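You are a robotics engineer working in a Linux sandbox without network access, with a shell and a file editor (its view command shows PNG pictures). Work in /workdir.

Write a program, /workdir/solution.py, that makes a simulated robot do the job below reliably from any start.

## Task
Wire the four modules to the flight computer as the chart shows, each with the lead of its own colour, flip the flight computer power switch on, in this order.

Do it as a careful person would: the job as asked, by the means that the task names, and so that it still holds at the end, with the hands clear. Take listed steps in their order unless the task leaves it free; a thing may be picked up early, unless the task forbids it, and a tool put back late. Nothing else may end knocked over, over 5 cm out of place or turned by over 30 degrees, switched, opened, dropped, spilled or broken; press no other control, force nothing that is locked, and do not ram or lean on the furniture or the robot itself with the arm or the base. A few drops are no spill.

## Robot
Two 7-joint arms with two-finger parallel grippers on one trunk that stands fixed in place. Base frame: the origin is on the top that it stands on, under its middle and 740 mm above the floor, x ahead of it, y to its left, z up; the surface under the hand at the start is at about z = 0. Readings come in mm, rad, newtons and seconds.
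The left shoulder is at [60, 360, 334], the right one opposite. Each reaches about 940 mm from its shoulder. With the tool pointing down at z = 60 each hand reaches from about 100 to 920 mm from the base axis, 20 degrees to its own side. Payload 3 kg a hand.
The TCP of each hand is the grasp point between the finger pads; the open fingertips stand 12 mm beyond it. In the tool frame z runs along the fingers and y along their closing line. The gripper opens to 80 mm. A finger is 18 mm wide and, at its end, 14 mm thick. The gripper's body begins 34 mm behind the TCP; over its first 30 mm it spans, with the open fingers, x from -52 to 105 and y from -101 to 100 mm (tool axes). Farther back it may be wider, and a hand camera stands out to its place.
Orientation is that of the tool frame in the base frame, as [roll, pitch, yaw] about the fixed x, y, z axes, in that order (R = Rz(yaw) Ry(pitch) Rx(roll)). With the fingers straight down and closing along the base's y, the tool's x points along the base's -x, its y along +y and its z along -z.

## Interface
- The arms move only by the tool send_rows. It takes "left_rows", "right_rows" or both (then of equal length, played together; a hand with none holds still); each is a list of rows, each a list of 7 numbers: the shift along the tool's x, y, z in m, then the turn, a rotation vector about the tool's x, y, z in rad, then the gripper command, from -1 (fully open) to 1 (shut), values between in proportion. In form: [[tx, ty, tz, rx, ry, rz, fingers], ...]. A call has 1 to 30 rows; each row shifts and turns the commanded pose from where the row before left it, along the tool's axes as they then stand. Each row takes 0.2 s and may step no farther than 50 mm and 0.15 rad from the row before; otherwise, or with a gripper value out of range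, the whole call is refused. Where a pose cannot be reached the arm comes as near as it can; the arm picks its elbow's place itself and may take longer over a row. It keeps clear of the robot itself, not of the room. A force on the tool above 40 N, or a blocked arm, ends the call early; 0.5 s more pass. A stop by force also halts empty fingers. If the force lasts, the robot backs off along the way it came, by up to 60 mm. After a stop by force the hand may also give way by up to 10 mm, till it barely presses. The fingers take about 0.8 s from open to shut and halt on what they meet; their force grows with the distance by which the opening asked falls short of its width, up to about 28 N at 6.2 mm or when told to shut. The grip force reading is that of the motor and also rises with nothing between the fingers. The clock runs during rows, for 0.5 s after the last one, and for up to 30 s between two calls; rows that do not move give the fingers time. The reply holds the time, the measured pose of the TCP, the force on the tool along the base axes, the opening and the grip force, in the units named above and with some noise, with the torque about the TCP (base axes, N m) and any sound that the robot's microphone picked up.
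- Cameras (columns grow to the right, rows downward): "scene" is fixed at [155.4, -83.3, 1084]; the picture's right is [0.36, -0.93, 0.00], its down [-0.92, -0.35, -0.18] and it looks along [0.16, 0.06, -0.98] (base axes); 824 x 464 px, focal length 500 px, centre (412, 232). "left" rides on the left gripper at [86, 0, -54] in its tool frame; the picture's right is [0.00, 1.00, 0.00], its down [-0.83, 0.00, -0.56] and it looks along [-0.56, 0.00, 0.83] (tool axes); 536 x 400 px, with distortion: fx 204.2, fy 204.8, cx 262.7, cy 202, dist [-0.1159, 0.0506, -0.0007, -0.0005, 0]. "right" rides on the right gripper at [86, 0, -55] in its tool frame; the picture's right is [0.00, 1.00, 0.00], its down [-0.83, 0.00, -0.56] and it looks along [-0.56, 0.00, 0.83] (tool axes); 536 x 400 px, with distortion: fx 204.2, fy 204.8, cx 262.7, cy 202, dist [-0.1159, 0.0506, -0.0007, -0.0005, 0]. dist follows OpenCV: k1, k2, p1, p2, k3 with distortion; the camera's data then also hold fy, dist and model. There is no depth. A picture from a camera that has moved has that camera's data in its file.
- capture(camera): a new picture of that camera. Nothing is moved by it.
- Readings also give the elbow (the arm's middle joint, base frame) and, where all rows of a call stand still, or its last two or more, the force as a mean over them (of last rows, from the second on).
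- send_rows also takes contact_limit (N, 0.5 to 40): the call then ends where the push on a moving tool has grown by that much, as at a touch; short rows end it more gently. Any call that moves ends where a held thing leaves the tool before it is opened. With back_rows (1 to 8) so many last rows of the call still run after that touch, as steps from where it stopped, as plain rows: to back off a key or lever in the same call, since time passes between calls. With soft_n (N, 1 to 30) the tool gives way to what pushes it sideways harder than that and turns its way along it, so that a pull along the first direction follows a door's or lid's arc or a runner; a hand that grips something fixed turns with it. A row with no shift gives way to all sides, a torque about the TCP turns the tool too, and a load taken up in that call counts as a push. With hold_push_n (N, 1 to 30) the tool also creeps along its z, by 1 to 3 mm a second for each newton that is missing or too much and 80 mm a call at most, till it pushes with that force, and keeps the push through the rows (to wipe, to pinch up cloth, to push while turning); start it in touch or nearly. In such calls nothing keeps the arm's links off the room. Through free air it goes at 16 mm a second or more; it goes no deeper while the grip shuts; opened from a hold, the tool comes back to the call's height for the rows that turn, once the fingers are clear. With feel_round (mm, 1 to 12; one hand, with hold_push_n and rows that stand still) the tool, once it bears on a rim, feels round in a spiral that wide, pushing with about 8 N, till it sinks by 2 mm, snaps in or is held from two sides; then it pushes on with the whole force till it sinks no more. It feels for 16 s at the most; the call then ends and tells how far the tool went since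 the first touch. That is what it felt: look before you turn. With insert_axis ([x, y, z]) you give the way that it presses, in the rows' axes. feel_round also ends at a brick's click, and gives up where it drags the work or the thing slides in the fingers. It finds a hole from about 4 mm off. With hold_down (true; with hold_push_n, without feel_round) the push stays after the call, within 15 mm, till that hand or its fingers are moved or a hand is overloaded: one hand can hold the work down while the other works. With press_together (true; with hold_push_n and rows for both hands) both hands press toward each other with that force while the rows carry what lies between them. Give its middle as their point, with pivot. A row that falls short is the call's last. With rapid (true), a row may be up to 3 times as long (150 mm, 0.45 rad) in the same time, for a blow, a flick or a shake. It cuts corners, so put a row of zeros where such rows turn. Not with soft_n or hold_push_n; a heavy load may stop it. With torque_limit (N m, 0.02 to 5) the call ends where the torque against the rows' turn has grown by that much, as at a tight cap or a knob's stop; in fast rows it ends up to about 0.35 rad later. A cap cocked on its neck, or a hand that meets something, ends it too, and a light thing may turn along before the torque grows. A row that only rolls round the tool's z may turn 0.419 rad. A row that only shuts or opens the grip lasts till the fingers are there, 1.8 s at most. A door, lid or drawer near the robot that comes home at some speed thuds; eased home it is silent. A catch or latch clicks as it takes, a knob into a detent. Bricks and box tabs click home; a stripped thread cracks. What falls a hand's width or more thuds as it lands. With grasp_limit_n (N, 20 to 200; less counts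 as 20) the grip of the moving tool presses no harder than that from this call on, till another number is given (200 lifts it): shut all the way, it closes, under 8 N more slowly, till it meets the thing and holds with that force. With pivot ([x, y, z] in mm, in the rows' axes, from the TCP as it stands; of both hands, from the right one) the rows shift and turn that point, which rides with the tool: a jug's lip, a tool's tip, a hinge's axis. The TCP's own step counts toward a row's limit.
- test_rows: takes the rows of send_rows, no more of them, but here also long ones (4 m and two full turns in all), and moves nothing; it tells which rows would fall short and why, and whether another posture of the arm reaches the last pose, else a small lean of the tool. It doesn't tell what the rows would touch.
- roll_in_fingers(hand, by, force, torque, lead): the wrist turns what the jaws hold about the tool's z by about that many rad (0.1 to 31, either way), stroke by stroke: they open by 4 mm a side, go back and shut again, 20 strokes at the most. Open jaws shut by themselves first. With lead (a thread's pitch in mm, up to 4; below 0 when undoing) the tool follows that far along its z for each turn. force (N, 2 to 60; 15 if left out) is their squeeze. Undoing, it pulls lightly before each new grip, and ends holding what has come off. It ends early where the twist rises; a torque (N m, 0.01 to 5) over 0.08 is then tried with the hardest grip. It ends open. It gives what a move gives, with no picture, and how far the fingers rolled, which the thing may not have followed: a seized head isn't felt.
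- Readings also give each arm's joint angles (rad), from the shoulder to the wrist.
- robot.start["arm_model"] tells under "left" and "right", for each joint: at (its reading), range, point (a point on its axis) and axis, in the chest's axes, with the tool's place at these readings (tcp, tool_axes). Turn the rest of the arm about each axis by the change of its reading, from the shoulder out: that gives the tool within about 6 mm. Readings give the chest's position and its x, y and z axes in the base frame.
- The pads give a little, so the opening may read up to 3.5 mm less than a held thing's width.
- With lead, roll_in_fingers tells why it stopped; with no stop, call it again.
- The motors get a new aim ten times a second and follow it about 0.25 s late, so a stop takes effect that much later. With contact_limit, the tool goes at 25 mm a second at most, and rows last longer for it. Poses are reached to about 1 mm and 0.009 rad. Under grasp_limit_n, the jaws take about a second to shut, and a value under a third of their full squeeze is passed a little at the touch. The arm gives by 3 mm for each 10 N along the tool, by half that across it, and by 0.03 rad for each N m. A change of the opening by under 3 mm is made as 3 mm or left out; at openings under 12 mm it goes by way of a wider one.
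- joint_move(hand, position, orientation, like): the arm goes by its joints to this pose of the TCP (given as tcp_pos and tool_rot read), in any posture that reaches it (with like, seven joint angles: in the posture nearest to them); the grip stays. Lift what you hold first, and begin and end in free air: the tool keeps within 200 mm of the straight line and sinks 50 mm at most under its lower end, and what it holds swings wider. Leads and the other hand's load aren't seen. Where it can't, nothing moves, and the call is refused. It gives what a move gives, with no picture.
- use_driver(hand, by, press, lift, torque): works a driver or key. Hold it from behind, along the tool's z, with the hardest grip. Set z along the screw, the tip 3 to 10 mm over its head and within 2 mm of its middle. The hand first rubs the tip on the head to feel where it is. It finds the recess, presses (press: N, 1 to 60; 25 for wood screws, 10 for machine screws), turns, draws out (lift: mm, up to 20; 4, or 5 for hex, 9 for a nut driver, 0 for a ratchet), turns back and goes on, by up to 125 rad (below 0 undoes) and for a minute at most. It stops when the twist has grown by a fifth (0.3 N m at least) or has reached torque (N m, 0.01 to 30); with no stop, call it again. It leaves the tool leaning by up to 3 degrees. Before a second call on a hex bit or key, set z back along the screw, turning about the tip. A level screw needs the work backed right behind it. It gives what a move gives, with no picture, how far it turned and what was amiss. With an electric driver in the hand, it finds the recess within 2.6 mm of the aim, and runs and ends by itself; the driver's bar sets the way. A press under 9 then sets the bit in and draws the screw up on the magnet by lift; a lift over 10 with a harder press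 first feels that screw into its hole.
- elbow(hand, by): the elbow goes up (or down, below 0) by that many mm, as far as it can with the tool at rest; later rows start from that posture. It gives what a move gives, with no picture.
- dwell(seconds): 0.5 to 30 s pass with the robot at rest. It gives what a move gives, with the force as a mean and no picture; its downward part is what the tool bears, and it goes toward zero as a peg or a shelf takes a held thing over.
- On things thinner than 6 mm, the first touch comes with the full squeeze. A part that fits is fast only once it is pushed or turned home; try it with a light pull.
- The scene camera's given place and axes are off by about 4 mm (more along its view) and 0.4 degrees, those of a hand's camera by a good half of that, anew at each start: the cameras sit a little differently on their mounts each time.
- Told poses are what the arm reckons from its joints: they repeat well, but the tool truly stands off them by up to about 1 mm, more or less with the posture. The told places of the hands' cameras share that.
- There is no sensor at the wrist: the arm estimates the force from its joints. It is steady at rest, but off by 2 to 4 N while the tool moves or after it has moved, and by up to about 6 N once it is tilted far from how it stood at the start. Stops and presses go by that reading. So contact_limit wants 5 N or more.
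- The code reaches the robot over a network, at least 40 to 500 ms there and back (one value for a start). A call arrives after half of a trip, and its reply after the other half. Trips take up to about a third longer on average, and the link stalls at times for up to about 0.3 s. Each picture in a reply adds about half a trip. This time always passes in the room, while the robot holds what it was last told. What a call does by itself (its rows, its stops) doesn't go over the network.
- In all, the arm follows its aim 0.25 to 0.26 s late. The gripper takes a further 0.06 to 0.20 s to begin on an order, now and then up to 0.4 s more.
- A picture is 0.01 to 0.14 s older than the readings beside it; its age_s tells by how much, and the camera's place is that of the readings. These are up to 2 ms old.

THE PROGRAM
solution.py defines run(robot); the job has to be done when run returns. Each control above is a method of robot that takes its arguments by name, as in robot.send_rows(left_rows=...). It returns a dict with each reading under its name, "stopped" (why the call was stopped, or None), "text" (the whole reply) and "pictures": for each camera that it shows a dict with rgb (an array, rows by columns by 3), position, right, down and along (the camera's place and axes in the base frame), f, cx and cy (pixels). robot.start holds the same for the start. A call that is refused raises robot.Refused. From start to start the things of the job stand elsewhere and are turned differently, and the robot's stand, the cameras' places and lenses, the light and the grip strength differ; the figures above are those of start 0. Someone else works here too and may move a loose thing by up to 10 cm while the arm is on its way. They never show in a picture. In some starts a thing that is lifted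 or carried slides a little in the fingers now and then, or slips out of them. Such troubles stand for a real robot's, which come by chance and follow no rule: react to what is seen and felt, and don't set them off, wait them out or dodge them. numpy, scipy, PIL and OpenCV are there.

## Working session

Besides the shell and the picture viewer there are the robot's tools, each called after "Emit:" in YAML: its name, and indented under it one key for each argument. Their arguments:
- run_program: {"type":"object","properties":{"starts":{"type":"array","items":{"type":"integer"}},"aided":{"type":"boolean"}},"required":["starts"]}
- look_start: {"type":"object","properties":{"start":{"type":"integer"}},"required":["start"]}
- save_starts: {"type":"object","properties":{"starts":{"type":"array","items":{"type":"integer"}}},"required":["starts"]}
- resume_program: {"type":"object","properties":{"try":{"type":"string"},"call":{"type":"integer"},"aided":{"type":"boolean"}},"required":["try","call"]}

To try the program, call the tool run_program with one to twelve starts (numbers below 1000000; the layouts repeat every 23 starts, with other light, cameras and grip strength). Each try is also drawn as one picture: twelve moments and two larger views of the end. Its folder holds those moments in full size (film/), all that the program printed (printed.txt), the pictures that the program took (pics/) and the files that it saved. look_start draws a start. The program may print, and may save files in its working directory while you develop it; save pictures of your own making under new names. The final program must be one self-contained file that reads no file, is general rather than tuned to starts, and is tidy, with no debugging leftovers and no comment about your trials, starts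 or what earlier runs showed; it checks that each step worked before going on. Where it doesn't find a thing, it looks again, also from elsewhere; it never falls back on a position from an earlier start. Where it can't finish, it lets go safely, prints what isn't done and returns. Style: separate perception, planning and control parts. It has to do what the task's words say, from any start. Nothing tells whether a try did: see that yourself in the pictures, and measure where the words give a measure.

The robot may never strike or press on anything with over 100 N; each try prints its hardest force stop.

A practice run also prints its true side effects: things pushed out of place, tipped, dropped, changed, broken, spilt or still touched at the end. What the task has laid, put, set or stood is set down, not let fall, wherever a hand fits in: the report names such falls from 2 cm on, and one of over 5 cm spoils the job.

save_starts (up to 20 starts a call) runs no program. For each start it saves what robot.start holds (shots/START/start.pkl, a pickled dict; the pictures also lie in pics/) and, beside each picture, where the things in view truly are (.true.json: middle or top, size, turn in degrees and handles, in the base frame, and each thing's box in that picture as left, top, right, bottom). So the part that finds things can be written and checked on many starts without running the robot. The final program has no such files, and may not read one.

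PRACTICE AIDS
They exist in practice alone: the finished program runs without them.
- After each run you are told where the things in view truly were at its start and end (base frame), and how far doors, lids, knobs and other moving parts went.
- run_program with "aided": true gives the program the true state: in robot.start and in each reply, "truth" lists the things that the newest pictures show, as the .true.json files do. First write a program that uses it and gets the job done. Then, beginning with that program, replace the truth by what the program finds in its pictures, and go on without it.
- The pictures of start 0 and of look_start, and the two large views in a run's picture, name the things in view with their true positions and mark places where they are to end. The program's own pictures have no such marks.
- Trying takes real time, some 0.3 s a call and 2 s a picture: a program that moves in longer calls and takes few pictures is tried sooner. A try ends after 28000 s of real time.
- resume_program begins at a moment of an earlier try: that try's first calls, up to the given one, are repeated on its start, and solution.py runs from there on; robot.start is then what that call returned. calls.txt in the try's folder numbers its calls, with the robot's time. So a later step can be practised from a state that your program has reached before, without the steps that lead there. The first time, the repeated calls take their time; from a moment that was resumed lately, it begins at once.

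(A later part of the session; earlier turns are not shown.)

View /workdir/v/a.png

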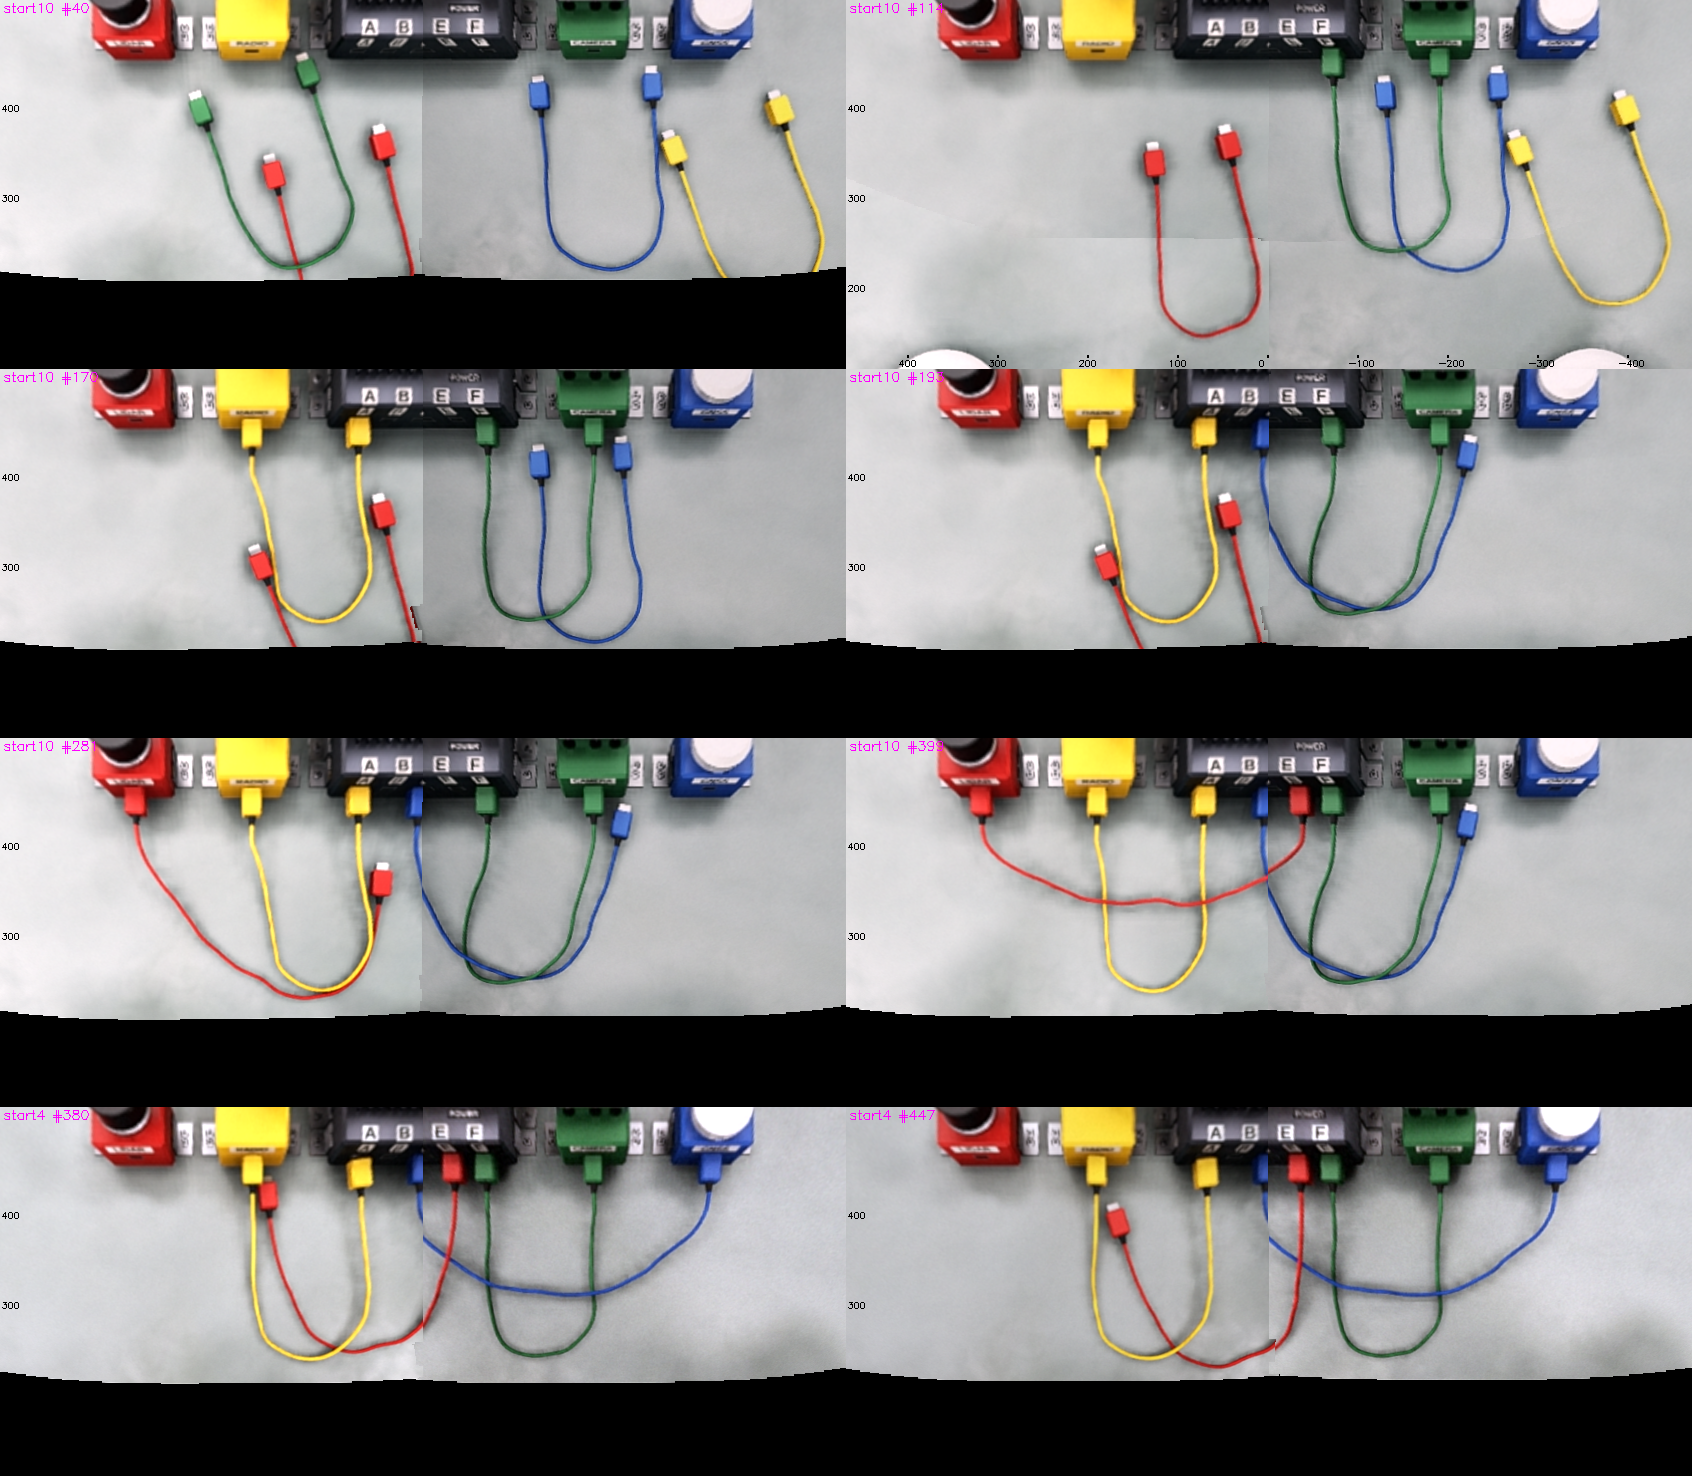

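```bash
cd /workdir && wc -l src/*.py && cat src/a_geometry.py && cat src/d_planning.py
```

```text
  120 src/a_geometry.py
  204 src/b_perception.py
  247 src/c_perception.py
  351 src/d_planning.py
  458 src/e_control.py
   38 src/x_debug.py
 1418 total
"""Wire the four modules to the flight computer as the chart shows, then switch it on.

Lengths are in mm and angles in rad.  Everything is found with the two hand cameras.
The file has four parts: geometry, perception, planning and control; run() is at its end.
"""
import itertools
from contextlib import suppress
from dataclasses import dataclass, replace
from functools import lru_cache

import cv2
import numpy as np
from scipy.ndimage import distance_transform_edt, map_coordinates
from scipy.optimize import least_squares
from scipy.sparse.csgraph import dijkstra
from scipy.spatial.distance import cdist
from scipy.spatial.transform import Rotation

# =============================================================================================
# Geometry: frames, and the dimensions of the hand and of the parts
# =============================================================================================


class Frame:
    """A rigid pose.  Calling it maps points from its own axes to those of its parent."""

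    def __init__(self, p=(0, 0, 0), R=np.eye(3)):
        self.p, self.R = np.array(p, float), np.array(R, float)

    def __call__(self, points):
        return np.asarray(points, float) @ self.R.T + self.p

    def __matmul__(self, other):
        return Frame(self(other.p), self.R @ other.R)

    @property
    def inv(self):
        return Frame(-self.R.T @ self.p, self.R.T)

    @property
    def yaw(self):
        return np.arctan2(-self.R[0, 1], self.R[1, 1])

    def nudged(self, twist):
        """This pose shifted by twist[:3] and turned by twist[3:], both in its own axes."""
        return self @ Frame(twist[:3], Rotation.from_rotvec(twist[3:]).as_matrix())

    def shifted(self, by):
        """This pose shifted along its parent's axes."""
        return Frame(self.p + by, self.R)

    def at_height(self, z):
        return Frame((*self.p[:2], z), self.R)


def level(p, yaw=0.0):
    """An upright frame at p whose x axis has the given heading."""
    return Frame(p, Rotation.from_euler('z', yaw).as_matrix())


def hand(p, yaw=0.0, lean=0.0):
    """A tool pose with the fingers down, the camera behind and the fingertips leaning ahead."""
    return Frame(p, Rotation.from_euler('ZY', (yaw, -lean)).as_matrix() @ np.diag([-1.0, 1.0, -1.0]))


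def box(x, y, z):
    """The corners of a box, from its ranges along the axes."""
    return np.array(list(itertools.product(x, y, z)), float)


def wrap(angle):
    return (angle + np.pi) % (2 * np.pi) - np.pi


# The left arm; the right one is its mirror image.
SHOULDER = np.array([60.0, 360.0, 334.0])
WRIST_BEHIND, WRIST_INWARD = 207.0, 88.0    # from the TCP along the tool, and from there toward the shoulder
EASY_REACH = (255.0, 640.0)                 # from the shoulder to the wrist

# The hand, in the tool frame.
FULL_OPENING = 80.0
FINGERTIP = 12.0                    # how far the fingertips stand beyond the TCP
FINGER_HALF_WIDTH = 9.0
FINGER_THICKNESS = 14.0
PALM = box((-31, 31), (-101, 101), (-100, -34))
HAND_FITTINGS = [box((-52, -31), (-35, 35), (-100, -40)), box((31, 105), (-22, 22), (-100, -46))]


def finger_parts(opening):
    """The corners of the convex pieces that make up both fingers."""
    w = opening / 2
    tip = box((-9, 9), (w, w + FINGER_THICKNESS), (-6, FINGERTIP))
    link = np.r_[box((-9, 9), (w + 4, w + 16), (-5,)), box((-12, 12), (w + 17, w + 37), (-25, -36))]
    return [part * (1, sign, 1) for part in (tip, link) for sign in (1, -1)]


# A plug, in a frame at the middle of its body with x toward its nose.
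PLUG_HALF = np.array([14.0, 10.0, 7.0])
PLUG_CHAMFER = 1.5
PLUG_BODY = np.concatenate([box(*np.outer(PLUG_HALF - PLUG_CHAMFER * (1 - axis), (-1, 1))) for axis in np.eye(3)])
NOSE_TIP = 23.0
BOOT_END = -24.0
PLUG_BOOT = np.r_[box((-14,), (-4, 4), (-4, 4)), box((BOOT_END,), (-3, 3), (-3, 3))]
CABLE_RADIUS = 2.0

# The rig, in a frame on the table under the middle of the computer's front, with x into it.
PORTS = 'ABCDEF'
PORT_Y = np.linspace(80.0, -80.0, len(PORTS))
SOCKET_Z = 24.0
COMPUTER = box((0, 78), (-101, 101), (0, 51))
COMPUTER_TOP = [box((29, 78), (-23, 90), (50, 60)), box((33, 67), (-78, -62), (50, 84))]    # fins, switch
SWITCH_PIVOT_X = 50.0
FRONT_LABEL_Z, FRONT_LABEL_SIZE = 41.0, (13.0, 13.0)
TOP_LABEL_X, TOP_LABEL_Z, TOP_LABEL_SIZE = 9.5, 50.3, (14.0, 14.0)
MODULE_LABEL_Z, MODULE_LABEL_SIZE = 39.0, (44.0, 9.0)
MODULE = box((0, 58), (-35, 35), (0, 48))
MODULE_TOP = {'red': box((5, 54), (-25, 25), (48, 81)),          # lidar
              'yellow': box((39, 53), (-27, -13), (48, 128)),    # antenna
              'green': box((27, 49), (-32, 32), (48, 63)),       # camera
              'blue': box((3, 55), (-27, 27), (48, 63))}         # receiver


# =============================================================================================
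# Planning
# =============================================================================================

CARRY_Z = 58.0          # the hand's height with a plug: over the leads, yet a short way to fall
CARRY_LEAN = -0.2       # so the camera sees the held plug against the table
STAND_OFF = 100.0       # how far before the rig a plug is carried
CLEARANCE = 4.0         # the least gap between the hand and the rig
CAUGHT_DEPTH = -15.0    # a plug that lies deeper reaches in between the modules
CABLE_LENGTH = 420.0


@dataclass
class Socket:
    name: str
    colour: str
    y: float
    on_module: bool
    filled: bool = False

    @property
    def seat(self):
        """The pose, in the rig's frame, of a plug that is home."""
        return Frame((-PLUG_HALF[0], self.y, SOCKET_Z))


def filled_box(corners, step):
    """Points on the faces of the box round these corners."""
    low, high = corners.min(0), corners.max(0)
    points = box(*[np.linspace(a, b, int((b - a) / step) + 2) for a, b in zip(low, high)])
    return points[(np.isclose(points, low) | np.isclose(points, high)).any(1)]


@lru_cache
def hand_points(opening):
    fingers = finger_parts(opening)
    return np.concatenate([filled_box(part, 10) for part in [PALM] + HAND_FITTINGS]
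                          + [filled_box(tip, 5) for tip in fingers[:2]] + fingers)


@dataclass
class Rig:
    frame: Frame
    sockets: list

    def pair(self, colour):
        return sorted((socket for socket in self.sockets if socket.colour == colour), key=lambda socket: socket.y)

    def span(self, colour):
        return np.ptp([socket.y for socket in self.pair(colour)])

    def seats(self, colour):
        """The poses of the plugs of this colour that are home."""
        return [self.frame @ socket.seat for socket in self.pair(colour) if socket.filled]

    def tails(self, colour):
        """Where the cable leaves each of them."""
        return [seat((BOOT_END, 0, 0))[:2] for seat in self.seats(colour)]

    def unwired(self):
        """The colours still to be wired.  Slack leads go first: later ones cannot pull them taut."""
        return sorted((colour for colour in COLOURS if len(self.seats(colour)) < 2), key=self.span)

    def depth(self, point):
        """How far a point lies beyond the rig's front line."""
        return self.frame.inv((*point[:2], 0))[0]

    def boxes(self):
        """The solids of the rig and of the plugs that are home, in the rig's frame."""
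        parts = [COMPUTER] + COMPUTER_TOP
        for socket in self.sockets:
            if socket.on_module:
                parts += [part + (0, socket.y, 0) for part in (MODULE, MODULE_TOP[socket.colour])]
            if socket.filled:
                parts.append(socket.seat(box(*np.outer(PLUG_HALF, (-1, 1)))))
        return parts

    def solids(self):
        return [self.frame(part) for part in self.boxes()]

    def modules(self):
        return {s.colour: [self.frame(MODULE + (0, s.y, 0))] for s in self.sockets if s.on_module}

    def clears(self, tools, opening, gap=CLEARANCE):
        """Does the hand keep clear of the rig at all of these poses?"""
        points = self.frame.inv(np.concatenate([tool(hand_points(opening)) for tool in tools]))
        points = points[points[:, 0] > -2 * PLUG_HALF[0] - gap]
        outside = [np.maximum(part.min(0) - points, points - part.max(0)) for part in self.boxes()]
        return bool((np.linalg.norm(np.maximum(outside, 0), axis=-1) > gap).all())


def strain(sign, tools):
    """The cost of leaving the easy reach of the left (1) or right (-1) arm on the way through these poses."""
    wrists = np.array([tool((0, 0, -WRIST_BEHIND)) for tool in tools]) - SHOULDER * (1, sign, 1)
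    wrists = np.concatenate([wrists[:1], *np.linspace(wrists[:-1], wrists[1:], 8)])
    reach = np.hypot(np.hypot(wrists[:, 0], wrists[:, 1]) - WRIST_INWARD, wrists[:, 2])
    excess = max(EASY_REACH[0] - reach.min(), reach.max() - EASY_REACH[1], 0)
    return 1.5 * excess + 10 * max(excess - 33, 0) + 0.05 * max(-sign * tools[-1].p[1], 0)


def approach(tool):
    """The way down to a low tool pose.  It begins far enough out for the arm to pass its own shoulder."""
    x, y = tool.p[:2]
    return [hand((max(x, 400), y, 160), tool.yaw), hand((x, y, 75), tool.yaw, CARRY_LEAN / 2)]


def carry_path(rig, tool, y):
    """The way of the hand from a plug that it has taken to the place before the rig at y."""
    lifted = tool.at_height(CARRY_Z)
    back = lifted.shifted(rig.frame.R[:, 0] * min(-STAND_OFF - rig.depth(tool.p), 0))
    return [lifted, hand(back.p, tool.yaw, CARRY_LEAN), rig.frame @ hand((-STAND_OFF, y, CARRY_Z), lean=CARRY_LEAN)]


@dataclass
class Grip:
    """A way to hold a plug."""
    back: float         # the pads' middle lies so far behind the plug's
    floor: float        # the fingertips stay so far above the plug's underside
    opening: float      # for coming and going
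    widths: tuple       # what the opening reads when the hold is right
    play: tuple         # how far the held plug may be from where it is meant, as a twist
    lean: float = 0.0

    @property
    def tool(self):
        """The tool's pose in the plug's frame."""
        above_tips = FINGERTIP * np.cos(self.lean) + FINGER_HALF_WIDTH * abs(np.sin(self.lean))
        x = -self.back - (above_tips - 4) * np.tan(self.lean)
        return hand((x, 0, self.floor + above_tips - PLUG_HALF[2]), lean=self.lean)


BY_BODY = Grip(8.0, 5.2, 31.0, (17.5, 20.3), (2.0, 0.3, 0.8, 0.005, 0.012, 0.01))
BY_BOOT = Grip(24.3, 2.8, 17.0, (3.8, 7.6), (2.0, 0.6, 0.6, 0.02, 0.02, 0.04))


def body_grips(*leans):
    return [replace(BY_BODY, lean=lean) for lean in leans]


def grips_for(rig, socket):
    """The grips with which a plug goes into this socket; by its boot where a neighbour leaves no room."""
    pushed = rig.frame @ socket.seat.shifted((2, 0, 0))
    return [grip for grip in body_grips(0, 0.14, 0.28) if rig.clears([pushed @ grip.tool], grip.opening)] or [BY_BOOT]


class Room:
    """The free room on the table round one lead."""

    def __init__(self, table, rig, colour):
        self.rig, self.colour = rig, colour
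        others = [c for c in COLOURS if c != colour]
        self.to_lead = {c: table.distance_to(table.tints[c] > 0.85) for c in others}
        self.to_cables = table.distance_to(np.any([table.tints[c] > 0.85 for c in others], axis=0))
        self.to_plugs = table.distance_to(np.any([table.thick[c] for c in others], axis=0))

    @staticmethod
    def footprint(tool, opening):
        """Points of the table that the fingers stand on or sweep as they close."""
        reach = opening / 2 + FINGER_THICKNESS
        return tool(box(np.linspace(-9, 9, 5), np.linspace(-reach, reach, 15), (FINGERTIP,)))

    def suits(self, pose, grip):
        """Can a plug that lies here be taken with this grip?"""
        tool = pose @ grip.tool
        fingers = self.footprint(tool, grip.opening)
        return (self.to_plugs(fingers).min() > 2
                and self.to_cables(pose(box((-12, -6, 0, 6, 12), (-6, 0, 6), (0,)))).min() > 2
                and (grip.floor > 2 * CABLE_RADIUS or self.to_cables(fingers).min() > 1.5)
                and self.rig.clears([tool, approach(tool)[-1]], grip.opening))

    def crowding(self, pose):
        """The cost of a plug's lying here: 0 with room all round."""
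        tool = pose @ BY_BODY.tool
        points = np.r_[self.footprint(tool, BY_BODY.opening), pose(box((-30, 22), (-8, 8), (0,)))]
        palm = self.rig.frame.inv(tool(PALM))[:, 0].max()
        return (3 * max(12 - self.to_cables(points).min(), 0) + 4 * max(18 - self.to_plugs(points).min(), 0)
                + 4 * max(palm + 22, 0))

    def within_tether(self, point, used=0.0):
        """Does the cable, less a used length, reach this point from the plug that is home?"""
        return all(np.linalg.norm(point[:2] - tail) < CABLE_LENGTH - used for tail in self.rig.tails(self.colour))

    def riders(self, cable):
        """The wired leads that cross the first stretch of this cable, and so may be taken along with it."""
        return [colour for colour, distance in self.to_lead.items()
                if len(self.rig.seats(colour)) == 2 and distance(cable[:20]).min() < 3]

    def stretch(self, riders, tools):
        """The cost of taking these leads along farther than their plugs allow."""
        places = [tool((15, 0, 0))[:2] for tool in tools]
        length = max([cdist(places, self.rig.tails(colour)).sum(1).max() for colour in riders], default=0)
        return min(10 * max(length - CABLE_LENGTH + 20, 0), 400)

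    def overtaking(self, cable, socket, point):
        """How far the start of the cable, brought to this point, has passed the other end: that twists it."""
        side = 1 if socket is self.rig.pair(self.colour)[1] else -1
        return max(50 - side * (point[:2] - cable[-1]) @ self.rig.frame.R[:2, 1], 0)

    def spot(self, socket, riders, used):
        """A free place near this socket to set a plug down, from where an arm can put it in."""
        frame, grip = self.rig.frame, grips_for(self.rig, socket)[0]
        spots = [frame @ Frame((x, socket.y + y, PLUG_HALF[2]))
                 for x in np.arange(-212, -65, 12) for y in np.arange(-144, 145, 12)]

        def cost(spot):
            tools = [spot @ grip.tool, approach(spot @ grip.tool)[-1], frame @ socket.seat @ grip.tool]
            return (self.crowding(spot) + 0.25 * np.linalg.norm(spot.p - frame((-90, socket.y, 0)))
                    + min(strain(sign, tools) for sign in (1, -1)) + self.stretch(riders, tools)
                    + 1e3 * (not self.within_tether(spot.p, 50))
                    + 40 * sum(np.linalg.norm(spot.p - old.p) < 25 for old in used))

        def misfits(spot):
            """The cable turns a plug that is let go, so it has to suit at any heading near the one it is given."""
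            return sum(not self.suits(spot @ level((0, 0, 0), yaw), grip) for yaw in (-0.5, 0, 0.5))

        return min(sorted(spots, key=cost)[:80], key=lambda spot: cost(spot) + 40 * misfits(spot))


@dataclass
class Carry:
    """Take a plug and put it into a socket; with no socket, or failing that, set it down on a spot."""
    cost: float
    sign: int
    tools: list
    start: Frame
    grip: Grip
    socket: Socket
    spot: Frame


@dataclass
class Drag:
    """Pinch a cable and draw it along, and its plug with it."""
    cost: float
    sign: int
    tools: list
    start: Frame
    end: Frame


def pairings(rig, lead, colour):
    """The loose ends of the lead with their sockets; the left end takes the left socket."""
    sockets = rig.pair(colour)
    if rig.seats(colour):
        return [(1, socket) for socket in sockets if not socket.filled]
    return list(zip(np.argsort(lead.cable[[0, -1]] @ rig.frame.R[:2, 1]), sockets))


def plan_carries(room, plug, cable, socket, done):
    """The ways to bring a plug that lies in the open to its socket, or else to a better place."""
    rig, pose, riders = room.rig, plug.level, room.riders(cable)
    spot = room.spot(socket, riders, [pose] + [move.start for move in done if isinstance(move, Carry)])
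    towed = np.linalg.norm(cable[-1] - rig.frame((-STAND_OFF, socket.y, 0))[:2]) - 0.9 * CABLE_LENGTH
    choices = [(grip, socket) for grip in grips_for(rig, socket)] + [(grip, None) for grip in body_grips(0, 0.28, -0.28)]
    for grip, goal in choices:
        if not room.suits(pose, grip):
            continue
        tool = pose @ grip.tool
        way = carry_path(rig, tool, socket.y)
        if goal:
            way += [rig.frame @ socket.seat.shifted((x, 0, 0)) @ grip.tool for x in (-25, 0)]
        else:
            way[-1:] = [spot.at_height(CARRY_Z - 10) @ grip.tool, spot @ grip.tool]
        cost = 0.2 * max(towed, 0) + 100 * (goal is None) + 30 * abs(grip.lean) + room.stretch(riders, way)
        tools = approach(tool) + [tool] + way
        for sign in (1, -1):
            yield Carry(cost + strain(sign, tools), sign, tools, pose, grip, goal, spot)


PINCH_OPENING = 18.0
PINCH_RELEASE = 45.0    # a bent cable stays wedged between fingers that open less
PINCH_Z = FINGERTIP + 0.6
DRAG_Z = 34.0


def trail(plug, start, end):
    """Where a plug comes to lie when its cable is drawn from start to end."""
    length = np.linalg.norm(plug - start)
    for point in np.linspace(start, end, 20):
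        plug = point + (plug - point) * min(length / np.linalg.norm(plug - point), 1)
    return level((*plug, PLUG_HALF[2]), np.arctan2(*(plug - end)[::-1]))


def plan_pinches(room, cable):
    """The best places to pinch the cable near its start: their cost, index in the cable and tool pose."""
    pinches = []
    for k in range(3, min(len(cable) - 6, 50)):
        heading = np.arctan2(*(cable[k - 2] - cable[k + 2])[::-1])
        rest = np.r_[cable[:max(k - 6, 0)], cable[k + 7:]]
        choices = []
        for turn in (0, -0.35, 0.35, np.pi, np.pi - 0.35, np.pi + 0.35):
            tool = hand((*cable[k], PINCH_Z), heading + turn)
            fingers = room.footprint(tool, PINCH_OPENING)
            free = min(room.to_cables(fingers).min(), cdist(fingers[:, :2], rest).min() - CABLE_RADIUS)
            if abs(tool.yaw) < 2.0 and free > 2 and room.rig.clears([tool], PINCH_OPENING, CLEARANCE + 3):
                cost = 1.5 * k + 12 * abs(np.sin(turn)) + 3 * max(8 - free, 0) + 3 * abs(tool.yaw)
                choices.append((cost, k, tool))
        if choices:
            pinches.append(min(choices, key=lambda pinch: pinch[0]))
    return sorted(pinches, key=lambda pinch: pinch[0])[:24:3]


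def plan_drags(room, plug, cable, socket):
    """The ways to draw the plug at the start of this cable into the open."""
    rig = room.rig
    turns = np.arange(-20, 21, 20) if rig.depth(plug) > CAUGHT_DEPTH else np.arange(-120, 121, 20)
    for cost, index, tool in plan_pinches(room, cable):
        start, riders = tool.p[:2], room.riders(cable[index:])
        back = np.arctan2(*(start - plug)[::-1])
        goals = []
        for turn, way in itertools.product(np.radians(turns), range(40, 221, 20)):
            goal = start + way * np.array([np.cos(back + turn), np.sin(back + turn)])
            if rig.depth(goal) < -270 or not room.within_tether(goal, CABLE_STEP * index + 20):
                continue
            lies = trail(plug, start, goal)
            last = hand((*goal, DRAG_Z), tool.yaw + np.clip(wrap(lies.yaw - back - np.pi), -0.8, 0.8))
            if rig.depth(goal) < -110 or rig.clears([last.at_height(PINCH_Z)], PINCH_RELEASE):
                goals.append((0.3 * way + 12 * wrap(lies.yaw - rig.frame.yaw) ** 2 + room.crowding(lies)
                              + 2 * max(30 - np.linalg.norm(lies.p[:2] - plug), 0)
                              + room.overtaking(cable, socket, goal) + room.stretch(riders, [last]), last))
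        for sign in (1, -1):
            drags = []
            for extra, last in sorted(goals, key=lambda goal: goal[0])[:30]:
                tools = approach(tool) + [tool, tool.at_height(DRAG_Z), last, approach(last)[-1]]
                drags.append(Drag(170 + cost + extra + strain(sign, tools), sign, tools, tool, last))
            yield from sorted(drags, key=lambda drag: drag.cost)[:1]


def plan_moves(room, lead, done):
    """All moves that bring this lead on, the best first.

    A plug between the modules is drawn out before any other move can jam it there.  Of the two ends,
    one that need not pass the other goes first.  What was done from the same place before ranks lower."""
    rig, ranked = room.rig, []
    choices = pairings(rig, lead, room.colour)
    caught = [end for end, _ in choices if rig.depth(lead.plug_place(end)) > CAUGHT_DEPTH]
    for end, socket in choices:
        plug, cable = lead.plugs[end], lead.cable[::1 - 2 * end]
        moves = list(plan_drags(room, lead.plug_place(end), cable, socket))
        if plug and not plug.on_side:
            moves += plan_carries(room, plug, cable, socket, done)
        for move in moves:
            if caught:
                waits = end not in caught or isinstance(move, Carry)
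            else:
                waits = room.overtaking(cable, socket, rig.frame(socket.seat.p)) > 0
            repeats = sum(type(old) is type(move) and np.linalg.norm(old.start.p - move.start.p) < 8 for old in done)
            ranked.append((move.cost + 600 * waits + 300 * repeats, move))
    return [move for _, move in sorted(ranked, key=lambda entry: entry[0])]
```

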